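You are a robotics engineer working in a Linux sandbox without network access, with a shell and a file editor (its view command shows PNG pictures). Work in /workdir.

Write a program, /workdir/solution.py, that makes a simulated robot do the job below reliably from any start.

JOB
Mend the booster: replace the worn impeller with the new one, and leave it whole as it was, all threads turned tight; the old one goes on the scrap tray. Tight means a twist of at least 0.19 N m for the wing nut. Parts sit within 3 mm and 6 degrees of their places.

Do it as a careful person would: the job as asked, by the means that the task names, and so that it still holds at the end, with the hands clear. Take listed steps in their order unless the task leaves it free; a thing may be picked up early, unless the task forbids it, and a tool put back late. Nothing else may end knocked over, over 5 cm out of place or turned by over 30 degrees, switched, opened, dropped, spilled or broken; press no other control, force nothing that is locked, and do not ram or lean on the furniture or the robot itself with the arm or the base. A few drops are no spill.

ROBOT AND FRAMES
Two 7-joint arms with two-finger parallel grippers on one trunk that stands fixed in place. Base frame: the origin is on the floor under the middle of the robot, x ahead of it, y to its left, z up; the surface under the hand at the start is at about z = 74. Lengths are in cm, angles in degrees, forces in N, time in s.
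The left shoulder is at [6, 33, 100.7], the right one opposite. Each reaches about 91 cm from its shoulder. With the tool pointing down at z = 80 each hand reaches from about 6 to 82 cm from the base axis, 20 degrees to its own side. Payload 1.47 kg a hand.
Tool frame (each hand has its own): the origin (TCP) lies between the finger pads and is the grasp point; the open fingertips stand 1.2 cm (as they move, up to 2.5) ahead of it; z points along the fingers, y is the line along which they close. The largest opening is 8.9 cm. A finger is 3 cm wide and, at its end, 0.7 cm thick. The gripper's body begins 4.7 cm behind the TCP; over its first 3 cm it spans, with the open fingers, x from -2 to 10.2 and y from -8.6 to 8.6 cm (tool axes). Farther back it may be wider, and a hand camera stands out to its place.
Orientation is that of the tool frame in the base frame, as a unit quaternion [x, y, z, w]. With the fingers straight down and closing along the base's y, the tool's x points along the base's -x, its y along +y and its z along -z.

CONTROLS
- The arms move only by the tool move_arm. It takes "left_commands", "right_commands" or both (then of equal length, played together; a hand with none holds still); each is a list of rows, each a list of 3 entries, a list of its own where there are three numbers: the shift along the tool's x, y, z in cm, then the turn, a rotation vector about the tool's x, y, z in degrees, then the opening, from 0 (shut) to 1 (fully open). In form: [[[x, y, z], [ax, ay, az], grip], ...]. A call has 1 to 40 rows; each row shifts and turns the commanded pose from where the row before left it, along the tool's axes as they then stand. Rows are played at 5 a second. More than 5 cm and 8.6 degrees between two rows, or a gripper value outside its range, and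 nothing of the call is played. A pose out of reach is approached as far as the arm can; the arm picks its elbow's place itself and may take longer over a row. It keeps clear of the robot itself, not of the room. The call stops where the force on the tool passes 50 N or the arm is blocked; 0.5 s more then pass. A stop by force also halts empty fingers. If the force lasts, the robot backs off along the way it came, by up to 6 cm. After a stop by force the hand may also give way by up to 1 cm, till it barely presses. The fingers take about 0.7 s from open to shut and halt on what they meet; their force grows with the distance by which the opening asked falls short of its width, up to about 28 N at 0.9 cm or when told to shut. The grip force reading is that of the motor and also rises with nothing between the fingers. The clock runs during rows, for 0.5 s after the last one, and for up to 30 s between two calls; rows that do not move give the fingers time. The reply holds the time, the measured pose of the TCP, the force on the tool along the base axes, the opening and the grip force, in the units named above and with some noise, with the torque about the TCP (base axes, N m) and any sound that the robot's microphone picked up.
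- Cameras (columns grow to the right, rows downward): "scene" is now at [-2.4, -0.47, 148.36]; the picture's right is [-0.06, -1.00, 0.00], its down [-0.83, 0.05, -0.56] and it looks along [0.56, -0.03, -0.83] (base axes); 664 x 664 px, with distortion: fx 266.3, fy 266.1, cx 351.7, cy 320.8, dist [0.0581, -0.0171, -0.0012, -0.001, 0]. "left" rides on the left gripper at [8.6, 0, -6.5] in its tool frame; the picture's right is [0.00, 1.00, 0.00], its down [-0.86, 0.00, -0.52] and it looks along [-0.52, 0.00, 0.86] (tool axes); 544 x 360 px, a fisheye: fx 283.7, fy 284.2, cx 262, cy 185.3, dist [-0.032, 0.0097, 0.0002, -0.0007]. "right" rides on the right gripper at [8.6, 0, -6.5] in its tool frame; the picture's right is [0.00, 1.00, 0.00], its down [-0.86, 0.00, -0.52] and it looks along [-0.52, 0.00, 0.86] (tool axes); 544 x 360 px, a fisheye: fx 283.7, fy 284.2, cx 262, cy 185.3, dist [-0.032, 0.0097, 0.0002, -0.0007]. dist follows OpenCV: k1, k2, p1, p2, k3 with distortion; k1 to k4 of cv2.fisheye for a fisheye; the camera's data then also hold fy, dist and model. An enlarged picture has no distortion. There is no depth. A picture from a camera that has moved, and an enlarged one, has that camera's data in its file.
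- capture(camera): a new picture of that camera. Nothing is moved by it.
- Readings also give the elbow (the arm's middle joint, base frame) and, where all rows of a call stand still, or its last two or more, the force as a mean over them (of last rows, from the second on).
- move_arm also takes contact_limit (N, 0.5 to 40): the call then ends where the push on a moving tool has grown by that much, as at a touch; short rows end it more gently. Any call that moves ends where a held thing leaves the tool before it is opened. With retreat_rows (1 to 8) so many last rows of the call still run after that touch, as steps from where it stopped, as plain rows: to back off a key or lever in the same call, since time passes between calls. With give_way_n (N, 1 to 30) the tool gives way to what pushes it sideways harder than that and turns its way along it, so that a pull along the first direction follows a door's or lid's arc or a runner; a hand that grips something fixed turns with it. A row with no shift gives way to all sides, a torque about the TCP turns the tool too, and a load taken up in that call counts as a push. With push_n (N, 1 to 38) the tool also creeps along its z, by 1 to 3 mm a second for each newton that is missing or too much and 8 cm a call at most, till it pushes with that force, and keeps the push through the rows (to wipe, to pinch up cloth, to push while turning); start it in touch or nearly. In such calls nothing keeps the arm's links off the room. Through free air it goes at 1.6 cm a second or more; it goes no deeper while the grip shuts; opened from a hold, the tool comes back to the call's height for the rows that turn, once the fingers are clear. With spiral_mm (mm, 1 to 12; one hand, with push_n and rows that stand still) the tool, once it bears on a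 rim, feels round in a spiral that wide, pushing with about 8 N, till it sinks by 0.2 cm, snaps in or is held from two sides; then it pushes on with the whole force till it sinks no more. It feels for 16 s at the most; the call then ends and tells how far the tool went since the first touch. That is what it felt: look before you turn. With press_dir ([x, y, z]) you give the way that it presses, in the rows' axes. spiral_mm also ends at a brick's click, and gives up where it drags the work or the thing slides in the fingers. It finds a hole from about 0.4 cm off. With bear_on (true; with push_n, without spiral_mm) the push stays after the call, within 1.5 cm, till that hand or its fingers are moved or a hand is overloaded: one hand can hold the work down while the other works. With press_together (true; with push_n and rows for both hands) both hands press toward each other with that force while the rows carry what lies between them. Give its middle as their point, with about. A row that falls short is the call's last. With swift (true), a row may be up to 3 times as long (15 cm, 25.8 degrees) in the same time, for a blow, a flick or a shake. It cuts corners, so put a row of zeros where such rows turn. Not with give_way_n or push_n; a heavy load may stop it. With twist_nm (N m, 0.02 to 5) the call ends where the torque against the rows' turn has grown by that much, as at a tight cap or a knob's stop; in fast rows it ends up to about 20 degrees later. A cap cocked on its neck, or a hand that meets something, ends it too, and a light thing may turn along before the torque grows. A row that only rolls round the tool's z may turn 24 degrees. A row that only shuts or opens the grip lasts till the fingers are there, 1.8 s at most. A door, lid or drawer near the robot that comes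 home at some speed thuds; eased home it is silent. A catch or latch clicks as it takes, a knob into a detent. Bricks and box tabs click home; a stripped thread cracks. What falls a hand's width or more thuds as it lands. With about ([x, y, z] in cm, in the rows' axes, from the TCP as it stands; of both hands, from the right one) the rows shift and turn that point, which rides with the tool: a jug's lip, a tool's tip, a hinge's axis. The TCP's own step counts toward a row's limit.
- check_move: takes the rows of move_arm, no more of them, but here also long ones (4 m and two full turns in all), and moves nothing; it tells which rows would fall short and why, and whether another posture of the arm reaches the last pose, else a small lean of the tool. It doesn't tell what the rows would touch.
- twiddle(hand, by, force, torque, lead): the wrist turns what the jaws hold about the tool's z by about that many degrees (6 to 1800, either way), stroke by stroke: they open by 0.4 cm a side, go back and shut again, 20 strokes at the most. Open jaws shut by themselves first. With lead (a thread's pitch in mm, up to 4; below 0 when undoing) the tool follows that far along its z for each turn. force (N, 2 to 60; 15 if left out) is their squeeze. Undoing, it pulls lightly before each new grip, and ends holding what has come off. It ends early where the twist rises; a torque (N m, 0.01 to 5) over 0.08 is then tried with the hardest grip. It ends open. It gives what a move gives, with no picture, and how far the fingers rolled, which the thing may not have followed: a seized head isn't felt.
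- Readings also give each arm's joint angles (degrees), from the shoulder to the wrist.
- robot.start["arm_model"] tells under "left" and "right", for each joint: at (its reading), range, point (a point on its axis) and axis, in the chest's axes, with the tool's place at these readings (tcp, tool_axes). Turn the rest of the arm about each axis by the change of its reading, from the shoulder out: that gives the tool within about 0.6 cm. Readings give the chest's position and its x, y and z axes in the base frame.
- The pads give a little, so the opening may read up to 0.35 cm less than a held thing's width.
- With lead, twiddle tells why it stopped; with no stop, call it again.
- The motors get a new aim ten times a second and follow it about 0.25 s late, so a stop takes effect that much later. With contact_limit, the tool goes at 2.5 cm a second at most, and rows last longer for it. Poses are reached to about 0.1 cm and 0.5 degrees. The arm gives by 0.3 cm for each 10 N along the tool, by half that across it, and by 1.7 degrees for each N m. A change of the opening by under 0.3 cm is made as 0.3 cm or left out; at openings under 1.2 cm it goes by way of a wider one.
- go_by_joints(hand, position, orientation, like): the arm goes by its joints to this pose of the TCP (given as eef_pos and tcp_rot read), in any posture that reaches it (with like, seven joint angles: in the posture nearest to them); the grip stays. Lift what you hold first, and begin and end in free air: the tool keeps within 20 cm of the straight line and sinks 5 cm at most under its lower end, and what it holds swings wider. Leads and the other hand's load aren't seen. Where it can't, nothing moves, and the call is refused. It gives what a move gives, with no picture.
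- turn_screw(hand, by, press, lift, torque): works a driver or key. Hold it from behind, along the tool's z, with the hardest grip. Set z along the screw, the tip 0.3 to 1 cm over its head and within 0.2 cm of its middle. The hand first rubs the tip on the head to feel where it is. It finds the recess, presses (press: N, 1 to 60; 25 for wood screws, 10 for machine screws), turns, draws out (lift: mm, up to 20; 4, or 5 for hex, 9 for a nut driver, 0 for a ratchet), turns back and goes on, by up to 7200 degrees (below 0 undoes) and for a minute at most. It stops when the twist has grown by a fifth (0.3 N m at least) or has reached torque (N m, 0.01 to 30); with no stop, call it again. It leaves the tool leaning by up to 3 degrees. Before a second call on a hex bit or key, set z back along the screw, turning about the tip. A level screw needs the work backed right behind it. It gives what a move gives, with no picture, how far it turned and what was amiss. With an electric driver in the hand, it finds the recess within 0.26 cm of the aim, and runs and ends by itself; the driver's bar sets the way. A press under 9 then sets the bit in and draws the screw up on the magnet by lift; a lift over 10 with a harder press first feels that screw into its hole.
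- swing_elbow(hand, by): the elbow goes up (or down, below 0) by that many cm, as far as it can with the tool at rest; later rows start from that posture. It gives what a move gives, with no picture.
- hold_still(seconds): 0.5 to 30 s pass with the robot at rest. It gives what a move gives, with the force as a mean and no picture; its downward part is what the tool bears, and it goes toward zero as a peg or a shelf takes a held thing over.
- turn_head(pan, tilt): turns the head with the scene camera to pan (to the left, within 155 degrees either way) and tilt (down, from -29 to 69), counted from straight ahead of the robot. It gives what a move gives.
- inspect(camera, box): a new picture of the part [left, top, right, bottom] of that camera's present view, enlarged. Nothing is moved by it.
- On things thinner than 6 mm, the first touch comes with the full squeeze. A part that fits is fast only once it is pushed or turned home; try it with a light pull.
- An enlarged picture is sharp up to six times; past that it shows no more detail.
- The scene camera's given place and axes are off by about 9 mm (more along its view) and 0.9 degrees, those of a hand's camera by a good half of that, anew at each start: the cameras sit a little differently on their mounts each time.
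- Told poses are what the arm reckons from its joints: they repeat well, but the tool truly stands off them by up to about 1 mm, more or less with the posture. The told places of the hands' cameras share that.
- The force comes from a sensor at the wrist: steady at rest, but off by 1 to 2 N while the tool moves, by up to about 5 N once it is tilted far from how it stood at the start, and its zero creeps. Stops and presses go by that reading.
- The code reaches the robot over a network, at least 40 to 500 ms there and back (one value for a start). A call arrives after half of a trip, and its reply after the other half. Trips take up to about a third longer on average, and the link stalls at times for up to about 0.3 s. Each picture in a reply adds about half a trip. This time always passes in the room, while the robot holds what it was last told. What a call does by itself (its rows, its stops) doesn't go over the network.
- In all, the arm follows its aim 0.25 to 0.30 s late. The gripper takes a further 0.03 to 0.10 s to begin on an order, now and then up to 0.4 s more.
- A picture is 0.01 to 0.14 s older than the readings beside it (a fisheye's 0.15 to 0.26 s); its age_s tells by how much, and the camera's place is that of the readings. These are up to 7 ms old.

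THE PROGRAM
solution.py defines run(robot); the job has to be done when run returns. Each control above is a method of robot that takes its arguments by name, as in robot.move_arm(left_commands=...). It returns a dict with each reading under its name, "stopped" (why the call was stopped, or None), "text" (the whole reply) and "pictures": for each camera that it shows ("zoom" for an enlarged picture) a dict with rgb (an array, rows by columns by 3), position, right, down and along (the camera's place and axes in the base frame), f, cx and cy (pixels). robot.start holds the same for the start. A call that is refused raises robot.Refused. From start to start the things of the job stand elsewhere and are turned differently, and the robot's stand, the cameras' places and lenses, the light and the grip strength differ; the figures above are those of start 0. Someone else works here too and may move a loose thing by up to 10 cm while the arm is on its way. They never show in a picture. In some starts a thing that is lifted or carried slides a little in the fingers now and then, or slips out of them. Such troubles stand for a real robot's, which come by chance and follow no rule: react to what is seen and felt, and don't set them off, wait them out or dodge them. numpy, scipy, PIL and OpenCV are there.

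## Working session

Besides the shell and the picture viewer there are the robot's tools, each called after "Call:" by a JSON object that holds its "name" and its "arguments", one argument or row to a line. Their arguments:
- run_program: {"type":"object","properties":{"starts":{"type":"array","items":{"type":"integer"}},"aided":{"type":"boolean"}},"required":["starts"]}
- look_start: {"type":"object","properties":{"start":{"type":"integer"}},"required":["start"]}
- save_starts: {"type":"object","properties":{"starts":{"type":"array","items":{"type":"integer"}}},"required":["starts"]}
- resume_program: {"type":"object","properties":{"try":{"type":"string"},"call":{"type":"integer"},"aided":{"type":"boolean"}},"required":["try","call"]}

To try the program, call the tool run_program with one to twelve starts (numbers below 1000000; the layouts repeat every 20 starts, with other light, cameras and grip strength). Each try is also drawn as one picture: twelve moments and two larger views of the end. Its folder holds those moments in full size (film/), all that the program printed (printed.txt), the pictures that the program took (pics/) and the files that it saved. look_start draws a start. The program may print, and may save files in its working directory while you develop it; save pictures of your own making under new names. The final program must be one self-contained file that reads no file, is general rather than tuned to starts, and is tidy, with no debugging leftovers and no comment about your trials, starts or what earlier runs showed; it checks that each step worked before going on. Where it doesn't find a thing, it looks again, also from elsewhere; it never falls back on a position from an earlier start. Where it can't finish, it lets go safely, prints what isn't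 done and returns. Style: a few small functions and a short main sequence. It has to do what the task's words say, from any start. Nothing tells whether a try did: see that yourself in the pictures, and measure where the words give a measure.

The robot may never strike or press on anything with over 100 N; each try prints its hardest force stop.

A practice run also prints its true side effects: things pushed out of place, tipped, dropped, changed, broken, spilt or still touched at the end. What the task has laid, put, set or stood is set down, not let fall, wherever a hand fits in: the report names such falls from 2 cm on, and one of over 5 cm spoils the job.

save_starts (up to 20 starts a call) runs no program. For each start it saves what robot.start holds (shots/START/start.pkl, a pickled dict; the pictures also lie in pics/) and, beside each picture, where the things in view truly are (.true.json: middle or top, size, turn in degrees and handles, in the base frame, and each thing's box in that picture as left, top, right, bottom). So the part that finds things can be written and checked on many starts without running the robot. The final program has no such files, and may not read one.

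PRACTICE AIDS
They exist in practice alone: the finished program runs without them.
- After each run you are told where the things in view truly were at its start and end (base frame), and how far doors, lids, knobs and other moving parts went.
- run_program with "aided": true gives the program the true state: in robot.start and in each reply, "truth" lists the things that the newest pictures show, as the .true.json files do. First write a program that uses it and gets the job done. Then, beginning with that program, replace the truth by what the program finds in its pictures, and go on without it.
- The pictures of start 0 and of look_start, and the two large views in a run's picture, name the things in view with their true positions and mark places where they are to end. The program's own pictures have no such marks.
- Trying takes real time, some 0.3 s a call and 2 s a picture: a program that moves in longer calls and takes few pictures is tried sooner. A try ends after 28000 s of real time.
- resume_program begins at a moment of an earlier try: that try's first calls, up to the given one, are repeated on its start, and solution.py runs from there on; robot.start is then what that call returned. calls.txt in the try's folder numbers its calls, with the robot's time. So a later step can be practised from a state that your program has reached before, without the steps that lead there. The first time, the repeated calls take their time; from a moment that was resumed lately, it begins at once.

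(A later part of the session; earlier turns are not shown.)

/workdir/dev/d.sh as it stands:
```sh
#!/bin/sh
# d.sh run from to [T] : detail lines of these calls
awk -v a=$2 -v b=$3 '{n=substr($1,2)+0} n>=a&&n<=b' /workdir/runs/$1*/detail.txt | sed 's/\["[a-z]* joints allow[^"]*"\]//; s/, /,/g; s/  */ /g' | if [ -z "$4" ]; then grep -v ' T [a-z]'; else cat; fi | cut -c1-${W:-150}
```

Call:
{"name": "run_program", "arguments": {
  "starts": [0,4,6,12,13,14,1,15,16,17,18,19],
  "aided": true
}}

```text
start 0: the program ran to its end; ended at 457 s after 209 calls; force stops 1, the hardest at 50 N; side effects: none; picture: runs/018_start0/film.png
truly, at the start (base frame, cm): booster pump middle [47.8, -20.0, 82.2], turned -106.0 degrees; new impeller middle [31.6, -32.9, 75.6], turned -86.0 degrees; casing cover middle [47.7, -19.9, 90.8], turned -106.0 degrees; wing nut middle [49.4, -13.6, 90.3], turned -106.0 degrees; wing nut middle [45.9, -26.3, 90.3], turned -106.0 degrees; scrap tray middle [38.9, 23.0, 75.1], turned -162.0 degrees; spares tray middle [31.6, -32.9, 74.7], turned -86.0 degrees
truly, at the end (base frame, cm): booster pump middle [47.8, -20.0, 82.2], turned -106.0 degrees; new impeller middle [31.6, -32.9, 75.6], turned -86.0 degrees; diffuser middle [47.6, -20.0, 89.0], turned -106.0 degrees; casing cover middle [47.6, -20.0, 90.8], turned -106.0 degrees; wing nut middle [49.4, -13.6, 90.3], turned -106.0 degrees; wing nut middle [51.8, -32.5, 74.8], turned 145.0 degrees; worn impeller middle [47.6, -20.0, 88.0], turned -106.0 degrees; scrap tray middle [38.9, 23.0, 75.1], turned -162.0 degrees; spares tray middle [31.6, -32.9, 74.7], turned -86.0 degrees
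Setback: the right wing nut slipped out.
Setback: the right wing nut slipped out.
Setback: the right hand did not get where it was sent.
Setback: the right hand did not get where it was sent.
Setback: the right hand did not get where it was sent.
Setback: the right hand did not get where it was sent.
Not done: w the right wing nut, w the left wing nut, w the cover, w the diffuser, w the worn impeller, w the new impeller, w the diffuser, w the cover, w the right wing nut, w the left wing nut.
nut slipped out
[80 180s] !! take_off the right wing nut slipped out
[112 247s] !! grasp the right hand did not get where it was sent
[112 247s] !! take_off the right hand did not get where it was sent
[143 314s] !! grasp the right hand did not get where it was sent
[143 314s] !! take_off the right hand did not get where it was sent
[174 380s] !! grasp the right hand did not get where it was sent
[174 380s] !! take_off the right hand did not get where it was sent
[205 447s] !! grasp the right hand did not get where it was sent
[205 447s] !! take_off the right hand did not get where it was sent

start 4: the program ran to its end; ended at 936 s after 489 calls; force stops 1, the hardest at 50 N; side effects: none; picture: runs/018_start4/film.png
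truly, at the start (base frame, cm): booster pump middle [40.2, -19.3, 82.2], turned -100.0 degrees; new impeller middle [45.7, -41.3, 75.6], turned -65.0 degrees; casing cover middle [40.0, -19.2, 90.8], turned -100.0 degrees; wing nut middle [41.2, -12.7, 90.3], turned -100.0 degrees; wing nut middle [38.9, -25.7, 90.3], turned -100.0 degrees; scrap tray middle [40.7, 23.3, 75.1], turned 36.0 degrees; spares tray middle [45.7, -41.3, 74.7], turned -65.0 degrees; pump leaflet middle [73.6, -0.1, 87.3], turned -88.0 degrees
truly, at the end (base frame, cm): booster pump middle [40.2, -19.3, 82.2], turned -101.0 degrees; new impeller middle [40.0, -19.2, 88.0], turned 19.0 degrees; casing cover middle [39.9, -19.2, 90.8], turned -101.0 degrees; wing nut middle [41.2, -12.8, 90.3], turned -100.0 degrees; wing nut middle [38.7, -25.7, 90.3], turned -102.0 degrees; worn impeller middle [40.5, 23.2, 75.6], turned -90.0 degrees; scrap tray middle [40.7, 23.3, 75.1], turned 36.0 degrees; spares tray middle [45.8, -41.2, 74.7], turned -65.0 degrees
Setback: the worn impeller slipped out.
Setback: the worn impeller does not come to rest where it should.
Setback: the diffuser slipped out.
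Setback: the left wing nut slipped out.
The booster is mended.
[192 389s] !! scrap the worn impeller slipped out
[225 458s] !! lower the worn impeller does not come to rest where it should
[225 458s] !! scrap the worn impeller does not come to rest where it should
[235 471s] !! lower the worn impeller does not come to rest where it should
[316 594s] !! lower the diffuser slipped out
[316 594s] !! put_on the diffuser slipped out
[426 808s] !! line_up the left wing nut slipped out
[426 808s] !! put_on the left wing nut slipped out

start 6: the program ran to its end; ended at 861 s after 402 calls; force stops 0; side effects: none; picture: runs/018_start6/film.png
truly, at the start (base frame, cm): booster pump middle [45.7, -28.1, 82.2], turned -84.0 degrees; new impeller middle [41.9, -49.9, 75.6], turned -83.0 degrees; casing cover middle [45.5, -28.2, 90.8], turned -84.0 degrees; wing nut middle [44.8, -21.6, 90.3], turned -84.0 degrees; wing nut middle [46.2, -34.7, 90.3], turned -84.0 degrees; scrap tray middle [45.9, 21.4, 75.1], turned -178.0 degrees; spares tray middle [41.9, -49.9, 74.7], turned -83.0 degrees
truly, at the end (base frame, cm): booster pump middle [45.6, -28.1, 82.2], turned -83.0 degrees; new impeller middle [45.4, -28.2, 88.0], turned -84.0 degrees; casing cover middle [45.4, -28.2, 90.8], turned -83.0 degrees; wing nut middle [44.7, -21.6, 90.3], turned -83.0 degrees; wing nut middle [46.2, -34.7, 90.3], turned -84.0 degrees; worn impeller middle [46.0, 21.3, 75.6], turned 30.0 degrees; scrap tray middle [45.9, 21.4, 75.1], turned -178.0 degrees; spares tray middle [41.9, -49.9, 74.7], turned -83.0 degrees
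Setback: the right wing nut slipped out.
The booster is mended.
[277 593s] !! lower the right wing nut slipped out
[277 593s] !! put_on the right wing nut slipped out

start 12: the program ran to its end; ended at 854 s after 451 calls; force stops 0; side effects: none; picture: runs/018_start12/film.png
truly, at the start (base frame, cm): booster pump middle [60.1, -24.2, 82.2], turned -72.0 degrees; new impeller middle [55.2, -43.5, 75.6], turned -93.0 degrees; casing cover middle [59.9, -24.3, 90.8], turned -72.0 degrees; wing nut middle [57.8, -18.0, 90.3], turned -72.0 degrees; wing nut middle [62.0, -30.6, 90.3], turned -72.0 degrees; scrap tray middle [63.2, 23.3, 75.1], turned 153.0 degrees
truly, at the end (base frame, cm): booster pump middle [60.1, -24.3, 82.2], turned -72.0 degrees; new impeller middle [59.9, -24.4, 88.0], turned -12.0 degrees; casing cover middle [59.9, -24.3, 90.8], turned -72.0 degrees; wing nut middle [57.8, -18.1, 90.3], turned -72.0 degrees; wing nut middle [62.0, -30.6, 90.3], turned -71.0 degrees; worn impeller middle [63.1, 23.2, 75.6], turned 135.0 degrees; scrap tray middle [63.2, 23.3, 75.1], turned 153.0 degrees
Setback: the worn impeller slipped out.
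Setback: the cover slipped out.
The booster is mended.
[214 417s] !! scrap the worn impeller slipped out
[312 586s] !! line_up the cover slipped out
[312 586s] !! put_on the cover slipped out

start 13: the program ran to its end; ended at 783 s after 412 calls; force stops 0; side effects: none; picture: runs/018_start13/film.png
truly, at the start (base frame, cm): booster pump middle [39.8, -38.7, 82.2], turned -82.0 degrees; new impeller middle [36.9, -56.1, 75.6], turned -93.0 degrees; diffuser middle [39.6, -38.7, 89.0], turned -82.0 degrees; casing cover middle [39.6, -38.7, 90.8], turned -82.0 degrees; wing nut middle [38.6, -32.2, 90.3], turned -82.0 degrees; wing nut middle [40.6, -45.2, 90.3], turned -82.0 degrees; scrap tray middle [42.2, 2.0, 75.1], turned -115.0 degrees; spares tray middle [36.9, -56.1, 74.7], turned -93.0 degrees
truly, at the end (base frame, cm): booster pump middle [39.7, -38.6, 82.2], turned -81.0 degrees; new impeller middle [39.5, -38.6, 88.0], turned 39.0 degrees; casing cover middle [39.6, -38.7, 90.8], turned -81.0 degrees; wing nut middle [38.5, -32.2, 90.3], turned -81.0 degrees; wing nut middle [40.6, -45.2, 90.3], turned -84.0 degrees; worn impeller middle [42.3, 1.8, 75.6], turned -44.0 degrees; scrap tray middle [42.2, 2.0, 75.1], turned -115.0 degrees; spares tray middle [36.9, -56.1, 74.7], turned -93.0 degrees
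Setback: the left wing nut slipped out.
The booster is mended.
[344 657s] !! lower the left wing nut slipped out
[344 657s] !! put_on the left wing nut slipped out

start 14: the program ran to its end; ended at 774 s after 383 calls; force stops 0; side effects: none; picture: runs/018_start14/film.png
truly, at the start (base frame, cm): booster pump middle [45.2, -23.5, 82.2], turned -85.0 degrees; new impeller middle [47.5, -42.4, 75.6], turned -85.0 degrees; casing cover middle [45.0, -23.5, 90.8], turned -85.0 degrees; wing nut middle [44.5, -16.9, 90.3], turned -85.0 degrees; wing nut middle [45.6, -30.1, 90.3], turned -85.0 degrees; scrap tray middle [43.6, 18.8, 75.1], turned -26.0 degrees; spares tray middle [47.5, -42.4, 74.7], turned -85.0 degrees
truly, at the end (base frame, cm): booster pump middle [45.2, -23.5, 82.2], turned -85.0 degrees; new impeller middle [45.0, -23.5, 88.0], turned 35.0 degrees; casing cover middle [44.9, -23.5, 90.8], turned -85.0 degrees; wing nut middle [44.4, -17.0, 90.3], turned -84.0 degrees; wing nut middle [45.5, -30.1, 90.3], turned -88.0 degrees; worn impeller middle [43.5, 18.8, 75.6], turned -31.0 degrees; scrap tray middle [43.6, 18.8, 75.1], turned -26.0 degrees; spares tray middle [47.5, -42.4, 74.7], turned -85.0 degrees
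The booster is mended.

start 1: the program ran to its end; ended at 878 s after 384 calls; force stops 0; side effects: none; picture: runs/018_start1/film.png
truly, at the start (base frame, cm): booster pump middle [47.3, -15.7, 82.2], turned -70.0 degrees; new impeller middle [44.7, -46.0, 75.6], turned -66.0 degrees; casing cover middle [47.1, -15.7, 90.8], turned -70.0 degrees; wing nut middle [44.9, -9.5, 90.3], turned -70.0 degrees; wing nut middle [49.4, -21.9, 90.3], turned -70.0 degrees; scrap tray middle [41.5, 19.4, 75.1], turned 126.0 degrees
truly, at the end (base frame, cm): booster pump middle [47.3, -15.7, 82.2], turned -70.0 degrees; new impeller middle [47.1, -15.7, 88.0], turned -10.0 degrees; casing cover middle [47.1, -15.8, 90.8], turned -70.0 degrees; wing nut middle [44.9, -9.5, 90.3], turned -68.0 degrees; wing nut middle [49.3, -22.0, 90.3], turned -70.0 degrees; worn impeller middle [41.5, 19.3, 75.6], turned -30.0 degrees; scrap tray middle [41.5, 19.4, 75.1], turned 126.0 degrees; spares tray middle [44.7, -46.0, 74.7], turned -66.0 degrees
The booster is mended.

start 15: the program ran to its end; ended at 978 s after 416 calls; force stops 0; side effects: none; picture: runs/018_start15/film.png
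truly, at the start (base frame, cm): booster pump middle [54.2, -25.0, 82.2], turned -99.0 degrees; new impeller middle [53.9, -45.6, 75.6], turned -121.0 degrees; casing cover middle [54.0, -24.9, 90.8], turned -99.0 degrees; wing nut middle [55.0, -18.4, 90.3], turned -99.0 degrees; wing nut middle [52.9, -31.5, 90.3], turned -99.0 degrees; scrap tray middle [51.3, 23.1, 75.1], turned -145.0 degrees; spares tray middle [53.9, -45.6, 74.7], turned -121.0 degrees
truly, at the end (base frame, cm): booster pump middle [54.1, -25.0, 82.2], turned -100.0 degrees; new impeller middle [53.9, -24.9, 88.0], turned -100.0 degrees; casing cover middle [53.8, -24.9, 90.8], turned -100.0 degrees; wing nut middle [55.0, -18.4, 90.3], turned -102.0 degrees; wing nut middle [52.8, -31.5, 90.3], turned -100.0 degrees; worn impeller middle [51.6, 23.2, 75.6], turned 15.0 degrees; scrap tray middle [51.3, 23.1, 75.1], turned -145.0 degrees
The booster is mended.

start 16: the program ran to its end; ended at 759 s after 410 calls; force stops 0; side effects: none; picture: runs/018_start16/film.png
truly, at the start (base frame, cm): booster pump middle [56.5, -24.3, 82.2], turned -97.0 degrees; new impeller middle [38.9, -45.6, 75.6], turned -96.0 degrees; casing cover middle [56.3, -24.2, 90.8], turned -97.0 degrees; wing nut middle [57.2, -17.7, 90.3], turned -97.0 degrees; wing nut middle [55.5, -30.8, 90.3], turned -97.0 degrees; scrap tray middle [40.7, 22.4, 75.1], turned 104.0 degrees; spares tray middle [38.9, -45.6, 74.7], turned -96.0 degrees
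truly, at the end (base frame, cm): booster pump middle [56.5, -24.2, 82.2], turned -96.0 degrees; new impeller middle [56.4, -24.2, 88.0], turned -96.0 degrees; casing cover middle [56.3, -24.1, 90.8], turned -96.0 degrees; wing nut middle [57.1, -17.6, 90.3], turned -94.0 degrees; wing nut middle [55.6, -30.8, 90.3], turned -97.0 degrees; worn impeller middle [41.0, 22.2, 75.6], turned -30.0 degrees; scrap tray middle [40.7, 22.4, 75.1], turned 104.0 degrees; spares tray middle [38.9, -45.6, 74.7], turned -96.0 degrees
Setback: the new impeller slipped out.
The booster is mended.
[209 403s] !! line_up the new impeller slipped out
[209 403s] !! put_on the new impeller slipped out

start 17: the program ran to its end; ended at 881 s after 474 calls; force stops 0; side effects: none; picture: runs/018_start17/film.png
truly, at the start (base frame, cm): booster pump middle [46.5, -20.0, 82.2], turned -94.0 degrees; new impeller middle [50.5, -39.1, 75.6], turned -59.0 degrees; casing cover middle [46.3, -20.0, 90.8], turned -94.0 degrees; wing nut middle [46.8, -13.4, 90.3], turned -94.0 degrees; wing nut middle [45.8, -26.6, 90.3], turned -94.0 degrees; scrap tray middle [57.3, 19.9, 75.1], turned -84.0 degrees; spares tray middle [50.5, -39.1, 74.7], turned -59.0 degrees
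truly, at the end (base frame, cm): booster pump middle [46.5, -20.0, 82.2], turned -94.0 degrees; new impeller middle [46.2, -19.9, 88.0], turned 27.0 degrees; casing cover middle [46.2, -20.0, 90.8], turned -94.0 degrees; wing nut middle [46.7, -13.4, 90.3], turned -96.0 degrees; wing nut middle [45.9, -26.5, 90.3], turned -95.0 degrees; worn impeller middle [57.6, 20.0, 75.6], turned -105.0 degrees; scrap tray middle [57.3, 19.9, 75.1], turned -84.0 degrees
Setback: the left wing nut slipped out.
Setback: the jaws missed the diffuser.
Setback: the left wing nut slipped out.
The booster is mended.
[126 266s] !! take_off the left wing nut slipped out
[295 534s] !! grasp the jaws missed the diffuser
[295 534s] !! put_on the jaws missed the diffuser
[398 733s] !! line_up the left wing nut slipped out
[398 733s] !! put_on the left wing nut slipped out

start 18: the program ran to its end; ended at 823 s after 383 calls; force stops 0; side effects: none; picture: runs/018_start18/film.png
truly, at the start (base frame, cm): booster pump middle [56.5, -33.4, 82.2], turned -62.0 degrees; new impeller middle [48.2, -54.9, 75.6], turned -91.0 degrees; casing cover middle [56.3, -33.5, 90.8], turned -62.0 degrees; wing nut middle [53.2, -27.7, 90.3], turned -62.0 degrees; wing nut middle [59.4, -39.3, 90.3], turned -62.0 degrees; scrap tray middle [49.5, 16.0, 75.1], turned 152.0 degrees; spares tray middle [48.2, -54.9, 74.7], turned -91.0 degrees
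truly, at the end (base frame, cm): booster pump middle [56.4, -33.4, 82.2], turned -61.0 degrees; new impeller middle [56.3, -33.5, 88.0], turned -1.0 degrees; casing cover middle [56.2, -33.5, 90.8], turned -62.0 degrees; wing nut middle [53.1, -27.7, 90.3], turned -58.0 degrees; wing nut middle [59.4, -39.3, 90.3], turned -60.0 degrees; worn impeller middle [49.5, 16.0, 75.6], turned -43.0 degrees; scrap tray middle [49.5, 16.0, 75.1], turned 152.0 degrees; spares tray middle [48.2, -54.9, 74.7], turned -91.0 degrees
The booster is mended.

start 19: the program ran to its end; ended at 787 s after 387 calls; force stops 0; side effects: none; picture: runs/018_start19/film.png
truly, at the start (base frame, cm): booster pump middle [45.2, -23.4, 82.2], turned -64.0 degrees; new impeller middle [45.6, -44.0, 75.6], turned -112.0 degrees; casing cover middle [45.0, -23.5, 90.8], turned -64.0 degrees; wing nut middle [42.1, -17.6, 90.3], turned -64.0 degrees; wing nut middle [47.9, -29.4, 90.3], turned -64.0 degrees; scrap tray middle [44.0, 21.5, 75.1], turned -157.0 degrees; spares tray middle [45.6, -44.0, 74.7], turned -112.0 degrees
truly, at the end (base frame, cm): booster pump middle [45.1, -23.3, 82.2], turned -63.0 degrees; new impeller middle [44.9, -23.5, 88.0], turned -3.0 degrees; casing cover middle [44.8, -23.4, 90.8], turned -63.0 degrees; wing nut middle [41.9, -17.6, 90.3], turned -64.0 degrees; wing nut middle [47.9, -29.3, 90.3], turned -64.0 degrees; worn impeller middle [44.0, 21.6, 75.6], turned -30.0 degrees; scrap tray middle [44.0, 21.5, 75.1], turned -157.0 degrees; spares tray middle [45.6, -44.0, 74.7], turned -112.0 degrees
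The booster is mended.
```

```bash
cd /workdir; cp -r src old/src_v3
echo S0; W=220 dev/d.sh 018_start0 64 84 T | grep -v "T \(scrap\|spares\|pump\|new\|diff\|casing\|worn\)" | cut -c1-220;  W=300 dev/d.sh 018_start0 110 113 | cut -c1-300
```

```text
S0
[64 153s] r 1 [45.88,-26.3,94.54] [-0.1,0.2] h99.5 F [-0.5,-0.6,-1.2] T [0.09,-0.08,0.0] w 0.41 25.6 J7 -89.3 
[64 153s] T wing nut [45.9,-26.3,91.5] 10.0 0 90.5
[65 154s] r 1 [45.9,-26.32,94.84] [-0.1,0.2] h99.5 F [-0.1,-0.8,-0.6] T [0.12,-0.01,0.0] w 0.41 25.9 J7 -89.3 
[65 154s] T wing nut [45.9,-26.3,91.8] 10.0 0 90.8
[66 155s] r 1 [45.86,-26.33,95.28] [-0.1,0.2] h99.5 F [-0.1,-0.7,-1.2] T [0.1,-0.02,-0.01] w 0.41 25.7 J7 -89.3 
[66 155s] T wing nut [45.8,-26.3,92.3] 10.0 0 91.2
[66 155s] -> 1.0
[66 155s] free_spot right wing nut wall 366
[67 155s] -> [48.75,-43.0,74.0] [0.0,0.0] h0.0
[68 159s] r 23 [48.75,-43.04,91.84] [0.0,-0.2] h-15.1 F [-0.2,-0.5,-0.1] T [0.08,-0.05,0.0] w 0.0 22.3 J7 2.1 ['heard: thud','stopped in row 19 (right hand): the held thing left the tool; the commanded pose is now the me
[68 159s] T wing nut [48.9,-43.2,75.2] -111.0 5 74.0
[68 159s] !! take_off the right wing nut slipped out
[68 159s] recover wall 373
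[69 162s] r 7 [48.74,-43.08,97.84] [0.0,-0.1] h-14.9 F [-0.2,-0.3,-0.6] T [0.05,-0.03,0.0] w 1.0 0.0 J7 2.5 
[69 162s] T wing nut [48.6,-43.6,75.0] -114.0 0 74.0
[70 163s] r 4 [48.73,-43.1,106.02] [-0.0,-0.0] h-15.1 F [-0.1,-0.7,-0.3] T [0.12,-0.02,0.0] w 8.87 0.1 J7 2.6 
[71 165s] r 8 [47.62,-19.85,105.95] [-0.1,0.1] h17.5 F [-0.1,-0.5,-0.6] T [0.07,-0.02,0.0] w 8.87 0.1 J7 -1.0 
[72 165s] find COVER pic 11 0.83 [47.63,-19.99,88.5] [-0.0,0.0] h-15.9 d [0.02,-0.1,-0.0] [-0.0,0.0,-0.3]
[72 165s] take_off right wing nut wall 382
[72 165s] grasp right wing nut wall 382
[73 170s] r 8 [48.79,-43.09,105.98] [0.0,-0.1] h-13.2 F [-0.3,-0.2,-0.9] T [0.03,-0.04,0.0] w 8.87 0.1 J7 0.8 
[74 170s] find NUT pic 12 0.79 [48.55,-43.53,74.0] [0.0,-0.0] h156.3 d [0.08,0.51,0.0] [0.0,-0.0,-8.5]
[75 173s] r 8 [48.55,-43.44,83.97] [-0.1,0.1] h-23.8 F [-0.4,-0.5,-1.0] T [0.08,-0.06,-0.01] w 2.4 0.1 J7 9.4 
[76 173s] find NUT pic 13 0.89 [48.56,-43.53,74.0] [0.0,-0.0] h156.2 d [-0.01,-0.01,-0.0] [0.0,-0.0,-0.0]
[77 177s] r 14 {'contact_limit': 6} [48.6,-43.47,77.99] [-0.0,0.1] h-23.8 F [-0.3,-0.4,-0.5] T [0.06,-0.05,0.01] w 2.4 0.1 J7 8.0 
[78 178s] r 1 [48.61,-43.47,78.0] [-0.0,0.1] h-23.8 F [-0.3,-0.2,-0.5] T [0.05,-0.06,0.0] w 0.41 25.9 J7 8.0 
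[78 178s] T wing nut [48.6,-43.5,75.1] -114.0 2 74.0
[78 178s] -> 1.0
[78 178s] free_spot right wing nut wall 397
[79 178s] -> [41.5,-56.0,74.0] [0.0,0.0] h0.0
[80 180s] r 16 [48.5,-43.52,94.6] [-0.1,-0.0] h-23.8 F [-0.6,-0.5,-1.4] T [0.08,-0.08,-0.01] w 0.0 23.0 J7 10.5 ['stopped in row 4 (right hand): the held thing left the tool; the commanded pose is now the measured one']
[80 180s] T wing nut [51.8,-32.5,74.8] 145.0 90 73.4
[80 180s] !! take_off the right wing nut slipped out
[80 180s] recover wall 401
[81 182s] r 7 [48.49,-43.54,100.59] [0.0,0.0] h-23.8 F [-0.2,-0.5,-0.5] T [0.08,-0.05,0.0] w 1.0 0.0 J7 10.7 
[82 184s] r 4 [48.51,-43.56,106.02] [0.0,-0.2] h-23.8 F [-0.3,-0.3,-0.8] T [0.06,-0.04,0.0] w 8.87 0.0 J7 10.8 
[83 186s] r 8 [47.6,-19.93,105.96] [0.2,0.1] h17.2 F [-0.2,-0.3,-0.7] T [0.06,-0.03,0.0] w 8.87 0.0 J7 -1.1 
[84 186s] find COVER pic 15 0.83 [47.64,-19.94,88.5] [-0.0,0.0] h-16.5 d [0.01,0.05,-0.0] [-0.0,0.0,-0.6]
[84 186s] take_off right wing nut wall 409
[84 186s] grasp right wing nut wall 409
[110 242s] r 7 [35.96,-30.02,105.89] [0.1,-0.1] h5.8 F [-0.4,-0.5,-0.5] T [0.08,-0.07,-0.01] w 8.87 0.1 J7 0.5 
[111 242s] find NUT pic 29 0.40 [46.33,-24.71,74.0] [0.0,-0.0] h-175.2 d [-7.32,-9.01,0.0] [0.0,-0.0,28.6]
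[112 247s] r 11 [54.35,-65.44,106.18] [0.3,-0.0] h-34.0 F [-0.5,-0.5,-0.3] T [0.08,-0.07,0.0] w 8.87 0.1 J7 -5.6 ['the right wrist leant on something,up to 30 N','stops so far: 1','stopped in row 11 (right hand): the arm was blocked; the commanded pose is now the measured one']
[112 247s] !! grasp the right hand did not get where it was sent
[112 247s] !! take_off the right hand did not get where it was sent
[112 247s] recover wall 496
[113 248s] r 3 [54.36,-65.44,106.18] [0.3,-0.0] h-34.0 F [-0.3,-0.5,-0.3] T [0.09,-0.05,-0.01] w 8.87 0.1 J7 -5.7 ['the right wrist leant on something,up to 12 N','stops so far: 1']
```

```bash
cd /workdir && echo S4; W=200 dev/d.sh 018_start4 191 242 T | grep -v "T \(scrap\|spares\|pump\|new\|diff\|casing\|wing\)" | sed 's/ T \[.*\] w/ w/; s/J7 [-0-9.]*//' | cut -c1-150
```

```text
S4
[191 387s] r 1 [40.03,-19.22,93.0] [-0.3,-0.0] h49.4 F [-0.1,0.1,-1.0] w 2.0 27.9  
[191 387s] T worn impeller [40.0,-19.3,90.7] -100.0 0 89.5
[192 389s] r 19 [40.01,6.95,99.96] [0.2,-0.1] h55.9 F [0.3,0.0,0.4] w 0.0 22.8  ['heard: thud','stopped in row 9 (right hand): the held thing left the
[192 389s] T worn impeller [34.9,-13.4,75.5] -32.0 7 73.9
[192 389s] !! scrap the worn impeller slipped out
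[192 389s] recover wall 806
[193 392s] r 7 [40.04,6.93,106.03] [0.2,-0.1] h55.9 F [0.1,0.1,-0.1] w 0.99 0.1  
[194 394s] r 3 [40.03,6.93,106.03] [0.2,-0.1] h55.9 F [0.2,0.2,-0.2] w 8.89 0.1  
[195 396s] r 8 [40.01,-19.16,106.03] [-0.0,0.0] h22.1 F [0.1,0.3,-0.2] w 8.89 0.1  
[196 396s] find PUMP pic 26 0.94 [39.97,-19.19,74.0] [0.0,-0.0] h-10.4 d [-0.03,-0.02,-0.0] [0.0,-0.0,0.2]
[196 396s] scrap worn impeller wall 814
[197 401s] r 11 [38.56,20.08,106.04] [0.1,-5.6] h58.5 F [0.3,0.2,-0.1] w 8.89 0.1  
[198 401s] grasp worn impeller wall 818
[199 403s] r 5 [39.99,6.96,106.02] [0.1,-0.0] h49.8 F [0.2,0.0,0.0] w 8.89 0.1  
[200 403s] find IMPELLER pic 28 0.31 [41.38,2.19,74.0] [0.0,-0.0] h8.0 d [1.77,-4.62,-0.0] [0.0,-0.0,12.0]
[201 408s] r 8 [39.94,-19.18,106.05] [-0.2,-0.1] h22.3 F [0.4,-0.3,-0.3] w 8.89 0.2  
[202 408s] find IMPELLER pic 29 0.62 [40.01,-19.63,87.1] [-1.6,17.9] h0.4 d [0.12,-0.43,-0.45] [-3.2,17.7,10.9]
[203 413s] r 3 [39.94,-19.16,106.05] [-0.2,-0.1] h22.3 F [0.4,-0.2,-0.2] w 8.89 0.1  
[204 413s] find IMPELLER pic 30 0.61 [39.51,-19.68,85.49] [-7.9,6.6] h-2.4 d [-0.36,-0.57,-1.31] [-8.3,6.1,8.3]
[205 417s] r 3 [39.94,-19.16,106.05] [-0.2,-0.1] h22.3 F [0.3,-0.3,-0.2] w 8.89 0.1  
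[206 417s] find IMPELLER pic 31 0.59 [40.42,-18.97,88.3] [-0.0,-0.0] h-14.3 d [0.41,0.29,0.0] [-0.0,-0.0,-3.9]
[207 421s] r 3 [40.09,-19.17,106.04] [0.2,-0.3] h21.8 F [0.5,0.1,0.0] w 8.89 0.1  
[208 421s] find IMPELLER pic 32 0.57 [40.55,-18.9,89.0] [0.0,0.0] h-6.1 d [0.52,0.39,0.0] [0.0,0.0,4.2]
[210 427s] r 10 [20.0,-45.22,106.05] [0.2,0.2] h-41.2 F [0.4,0.2,0.0] w 8.89 0.1  
[211 427s] find IMPELLER pic 34 0.32 [19.1,-38.32,74.0] [-0.0,0.0] h-28.0 d [-1.39,6.85,-0.0] [-0.0,0.0,-24.0]
[212 432s] r 11 [37.54,-13.28,105.95] [0.1,0.2] h32.0 F [0.3,0.2,0.1] w 8.89 0.0  
[213 432s] find IMPELLER pic 35 0.90 [34.79,-13.51,73.77] [-4.7,-3.7] h-1.8 d [-2.68,-0.45,-0.23] [-4.6,-3.8,2.1]
[214 439s] r 17 [32.48,-9.6,82.62] [-0.9,31.0] h117.5 F [0.1,-0.5,0.9] w 4.88 0.0  
[215 439s] find IMPELLER pic 36 0.97 [35.01,-13.49,74.34] [-4.7,-4.7] h-2.6 d [0.25,-0.02,0.56] [-0.1,-0.9,-0.9]
[216 445s] r 14 {'contact_limit': 6} [34.25,-12.17,78.05] [-1.7,31.6] h116.5 F [0.0,0.0,0.7] w 4.88 0.1  
[217 447s] r 1 [34.25,-12.16,78.06] [-1.8,31.6] h116.5 F [0.4,0.0,0.6] w 2.0 28.3  
[217 447s] -> 0.0
[217 447s] free_spot worn impeller wall 882
[218 447s] -> [34.25,8.25,74.0] [0.0,0.0] h0.0
[219 452s] r 19 [34.91,9.18,81.36] [0.2,25.1] h60.4 F [0.5,0.5,-1.9] w 2.0 28.2  
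[219 452s] T worn impeller [34.6,8.5,78.5] -85.0 31 75.5
[220 452s] T worn impeller [34.6,8.6,78.5] -85.0 31 75.5
[220 452s] best IMPELLER pic 38 0.22 [34.35,7.5,78.2] [0.1,-8.2] h-66.7 d [0.67,-0.35,0.71] [-0.4,-8.3,-6.8]
[220 452s] lower wall 892
[221 455s] r 6 [34.83,9.16,79.41] [0.2,25.1] h60.4 F [0.4,0.1,-2.2] w 2.0 27.8  
[221 455s] T worn impeller [34.5,8.5,76.5] -85.0 31 73.5
[222 456s] r 16 {'contact_limit': 2.5} [34.87,9.2,79.35] [0.2,25.1] h60.4 F [0.3,0.2,-0.9] w 2.0 28.2  ['stopped in row 3 (right hand): the force on t
[222 456s] T worn impeller [34.5,8.6,76.5] -85.0 31 73.5
[223 457s] r 1 [34.87,9.21,79.35] [0.2,25.1] h60.4 F [0.2,0.0,1.4] w 2.0 27.8  
[224 458s] r 1 [34.87,9.21,79.35] [0.2,25.1] h60.4 F [0.2,0.4,-0.3] w 2.0 27.7  
[225 458s] best IMPELLER pic 39 0.21 [34.51,8.63,75.26] [-0.3,-1.6] h-58.5 d [-0.18,0.37,-0.22] [-0.3,-1.7,1.3]
[225 458s] !! lower the worn impeller does not come to rest where it should
[225 458s] !! scrap the worn impeller does not come to rest where it should
[225 458s] recover wall 902
[225 458s] free_spot worn impeller wall 902
[226 458s] -> [29.25,-0.75,74.0] [0.0,0.0] h0.0
[227 463s] r 15 [29.86,0.14,81.4] [0.2,25.1] h60.4 F [0.4,0.6,-2.0] w 2.0 27.8  
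[227 463s] T worn impeller [29.5,-0.5,78.2] -86.0 29 75.4
[228 463s] T worn impeller [29.5,-0.4,78.3] -86.0 29 75.4
[228 463s] best IMPELLER pic 41 0.29 [29.88,-0.22,78.69] [-0.4,-0.7] h-67.6 d [-0.18,0.82,1.16] [-0.4,-0.7,-7.7]
[228 463s] lower wall 911
[229 466s] r 6 [29.88,0.23,79.49] [0.1,25.2] h59.9 F [0.5,0.5,1.9] w 2.0 27.4  
[229 466s] T worn impeller [29.5,-0.4,76.3] -87.0 28 73.5
[230 468s] r 16 {'contact_limit': 2.5} [29.92,0.28,79.39] [0.1,25.2] h59.9 F [0.4,0.3,-2.0] w 2.0 27.7  ['stopped in row 3 (right hand): the force on 
[230 468s] T worn impeller [29.5,-0.4,76.3] -88.0 24 73.6
[231 469s] r 1 [29.87,0.21,79.35] [0.2,25.3] h59.9 F [-0.2,0.7,0.9] w 2.0 28.2  
[231 469s] T worn impeller [29.5,-0.5,76.2] -88.0 24 73.6
[232 470s] r 1 [29.93,0.28,79.29] [0.3,25.2] h59.9 F [0.5,1.2,2.7] w 2.0 28.2  
[232 470s] T worn impeller [29.5,-0.4,76.2] -88.0 22 73.6
[233 470s] r 1 [30.0,0.39,79.2] [0.1,25.1] h59.9 F [1.8,1.5,4.0] w 2.0 28.0  
[233 470s] T worn impeller [29.6,-0.3,76.1] -88.0 20 73.6
[234 471s] r 1 [29.92,0.32,79.18] [0.3,25.2] h59.9 F [0.5,0.3,-2.1] w 2.0 27.9  
[234 471s] T worn impeller [29.5,-0.4,76.1] -89.0 19 73.7
[235 471s] T worn impeller [29.5,-0.4,76.1] -89.0 19 73.8
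[235 471s] best IMPELLER pic 42 0.25 [29.35,-0.84,75.18] [0.3,-3.5] h-58.3 d [0.23,-0.09,-0.13] [0.4,-3.6,2.1]
[235 471s] !! lower the worn impeller does not come to rest where it should
[235 471s] free_spot worn impeller wall 924
[236 471s] -> [31.0,12.25,74.0] [0.0,0.0] h0.0
[237 477s] r 15 [31.52,13.16,81.47] [-0.1,25.2] h60.3 F [0.4,0.3,-0.8] w 0.0 21.8  ['stopped in row 15 (right hand): the held thing left the tool; the
[237 477s] T worn impeller [30.7,15.2,75.2] -72.0 0 74.0
[238 479s] r 7 [32.75,15.37,86.86] [-0.1,25.2] h60.3 F [0.6,0.4,-0.9] w 0.99 0.0  
[239 481s] r 7 [32.73,15.35,102.38] [-0.1,25.2] h60.3 F [0.5,0.3,-1.1] w 8.89 0.0  ['right hand out of reach,approached as far as the arm can: row 5 (
[239 481s] scrap worn impeller wall 934
[240 482s] r 6 [38.82,19.89,106.01] [0.1,-5.7] h58.4 F [0.2,0.2,-0.2] w 8.89 0.0  
[241 482s] grasp worn impeller wall 937
[242 484s] r 5 [30.93,12.2,105.98] [-0.2,-0.0] h61.3 F [0.2,0.0,0.0] w 8.89 0.1  
```

```bash
cd /workdir && wc -l src/*.py && cat src/a_shapes.py
```

```text
  180 src/a_shapes.py
  166 src/b_view.py
  158 src/c_arm.py
  397 src/d_job.py
  901 total
"""Mend the booster pump: take it apart, swap the worn impeller for the new one, rebuild it.

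Lengths are in cm and angles in degrees. A pose is a 4 x 4 matrix in the base frame. A part's own
frame lies in the middle of its underside, with z up its axis. Pixels are complex numbers.
"""
from contextlib import suppress
from dataclasses import dataclass
from functools import cached_property, reduce

import cv2
import numpy as np
from numpy.linalg import inv, norm
from scipy import ndimage
from scipy.optimize import least_squares
from scipy.spatial import ConvexHull, cKDTree
from scipy.spatial.transform import Rotation

TABLE = 74.0
TRAY_FLOOR = TABLE + 0.4
CARRY = TABLE + 26.0  # TCP height at which a held part clears the pump
ROAM = TABLE + 32.0  # TCP height at which the hand clears everything on the table
STUD_SPACING = 6.6  # from the pump's axis
STUD_HEIGHT = 16.4
PITCH = 0.125
THREAD = 0.75  # how far a nut rises before it is free
TIGHT = 0.38  # N m: twice what is asked, and well short of harming the thread
WIDEST = 8.87
FINGER = 2.6  # from the TCP to the tips of the nearly shut fingers
REACH = 70.0  # with the tool pointing down, from the spot on the table's level under the shoulder
SURE = 0.6  # the share of an outline that has to lie on a picture's edges
GIVE = 0.03  # cm by which the arm yields sideways to a newton


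class Setback(Exception):
    """A step did not work, and has to be begun again."""


# ---------------------------------------------------------------------------------------- poses

def frame(shift=(0, 0, 0), turn=(0, 0, 0)):
    pose = np.eye(4)
    pose[:3, :3] = Rotation.from_rotvec(turn, degrees=True).as_matrix()
    pose[:3, 3] = shift
    return pose


def upright(x=0, y=0, z=0, turn=0):
    return frame((x, y, z), (0, 0, turn))


def apply(pose, points):
    return np.asarray(points) @ pose[:3, :3].T + pose[:3, 3]


def bearing(vector):
    return np.degrees(np.arctan2(vector[1], vector[0]))


def heading(pose):
    return bearing(pose[:, 0])


def turn_of(pose):
    return Rotation.from_matrix(pose[:3, :3]).as_rotvec(degrees=True)


def wrap(angle):
    return (angle + 180) % 360 - 180


def tilt(pose):
    return np.degrees(np.arcsin(norm(pose[:2, 2])))


def apart(one, other):
    return norm((one - other)[:3, 3])


def levelled(pose, height):
    return upright(*pose[:2, 3], height, heading(pose))


DOWN = frame(turn=(180, 0, 0))


# --------------------------------------------------------------------------------------- shapes
# An outline is an array of tiny strokes, each of two points, that lie along a part's edges.
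# A body is a cloud of points that stands for its convex hull.

def circle(radius, z, y=0.0):
    count = int(20 + 8 * radius)
    angle = 2 * np.pi * np.arange(count)[:, None] / count + [0, 0.001]
    return np.dstack([radius * np.cos(angle), y + radius * np.sin(angle), 0 * angle + z])


def lines(corners, count=5):
    share = (np.arange(count)[:, None, None] + [[0.5], [0.501]]) / count
    return np.concatenate([(1 - share) * a + share * b for a, b in zip(corners, corners[1:])])


def around(times, points):
    return [apply(upright(turn=360 * k / times), points) for k in range(times)]


def hexagon(flats, z):
    return np.concatenate(around(6, lines([(-flats / 4, flats / 2, z), (flats / 4, flats / 2, z)])))


def flange(z):
    rim = circle(4.7, z)
    lug = lines([(1.15, 4.8, z), (1.15, 7.8, z), (-1.15, 7.8, z), (-1.15, 4.8, z)])
    return np.concatenate([rim[abs(rim[:, 0, 0]) > 1.4], *around(2, lug)])


def wing(y):
    profile = (0.8, 0.4), (1.27, 0.58), (1.75, 1.48), (1.57, 2.07), (1.12, 2.07), (0.65, 1.3)
    return np.array([(x, y, z) for x, z in profile])


def cylinder(radius, low, high):
    return np.concatenate([circle(radius, low)[:, 0], circle(radius, high)[:, 0]])


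def box(xs, ys, zs):
    return np.stack(np.meshgrid(xs, ys, zs, indexing="ij"), -1).reshape(-1, 3)


@dataclass(eq=False)
class Shape:
    edges: list  # outlines
    bodies: list  # convex solids, which hide the edges behind them
    symmetry: int  # it looks the same after this turn; 0 if it is round
    grip: float = 0.0  # height of the TCP over its underside when it is held
    width: float = 0.0  # what the jaws read then
    sure: float = SURE  # more for a shape that the pump's own rings resemble

    @cached_property
    def opening(self):
        return max(self.width + 0.9, 2.4)

    @cached_property
    def outline(self):
        return np.concatenate(self.edges)

    @cached_property
    def radius(self):
        return norm(self.outline[..., :2], axis=-1).max()

    @cached_property
    def middle(self):
        return np.array([0, 0, np.median(self.outline[..., 2])])


HAND = np.r_[box(np.linspace(-2, 10.2, 4), np.linspace(-8.6, 8.6, 5), [-4.7]),
             box(np.linspace(-4.5, 10.5, 4), np.linspace(-8.6, 8.6, 5), [-8, -14])]
PUMP = Shape([flange(14.45), circle(3.775, 14.5), *around(2, circle(0.305, STUD_HEIGHT, STUD_SPACING))],
             [], 180)
TRAY = Shape([circle(8.0, 1.2)], [], 0)
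STUD = Shape([circle(0.305, 0.0)], [], 0)
COVER = Shape([flange(0.03), flange(0.76), circle(2.57, 2.38), circle(1.55, 4.6), circle(0.89, 4.6)],
              [cylinder(4.7, 0, 0.76), box((-1.15, 1.15), (-7.8, 7.8), (0, 0.76)),
               cylinder(2.6, 0.8, 2.38), cylinder(1.6, 2.4, 4.6)], 180, 5.25, 3.18, 0.66)
DIFFUSER = Shape([circle(3.6, 0), circle(3.6, 0.5), circle(1.8, 2.16), circle(1.27, 2.16)],
                 [cylinder(3.6, 0, 0.5), cylinder(1.8, 0.5, 2.16)], 0, 3.35, 3.6, 0.77)
IMPELLER = Shape([circle(2.75, 0), circle(2.75, 0.3), hexagon(2.0, 2.4), hexagon(0.87, 2.4)],
                 [cylinder(2.75, 0, 0.3), cylinder(1.1, 0.3, 2.4)], 60, 3.5, 1.99, 0.7)
NUT = Shape([circle(0.8, 0.03), circle(0.755, 1.2), circle(0.43, 1.2),
             *around(2, lines([(1.77, -0.15, 1.48), (1.77, 0.15, 1.48)], 4)),
             *around(2, lines(wing(0.21), 3)), *around(2, lines(wing(-0.21), 3))],
            [cylinder(0.8, 0, 1.2), *around(2, np.r_[wing(0.22), wing(-0.22)])], 180, 4.0, 0.38)


@dataclass(eq=False)
class Part:
    name: str
    shape: Shape
    colour: str
    pose: np.ndarray  # where it was last seen or left
    seat: np.ndarray = None  # its place in the pump's frame
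    press: float = 0.0  # N, to get it home there
```

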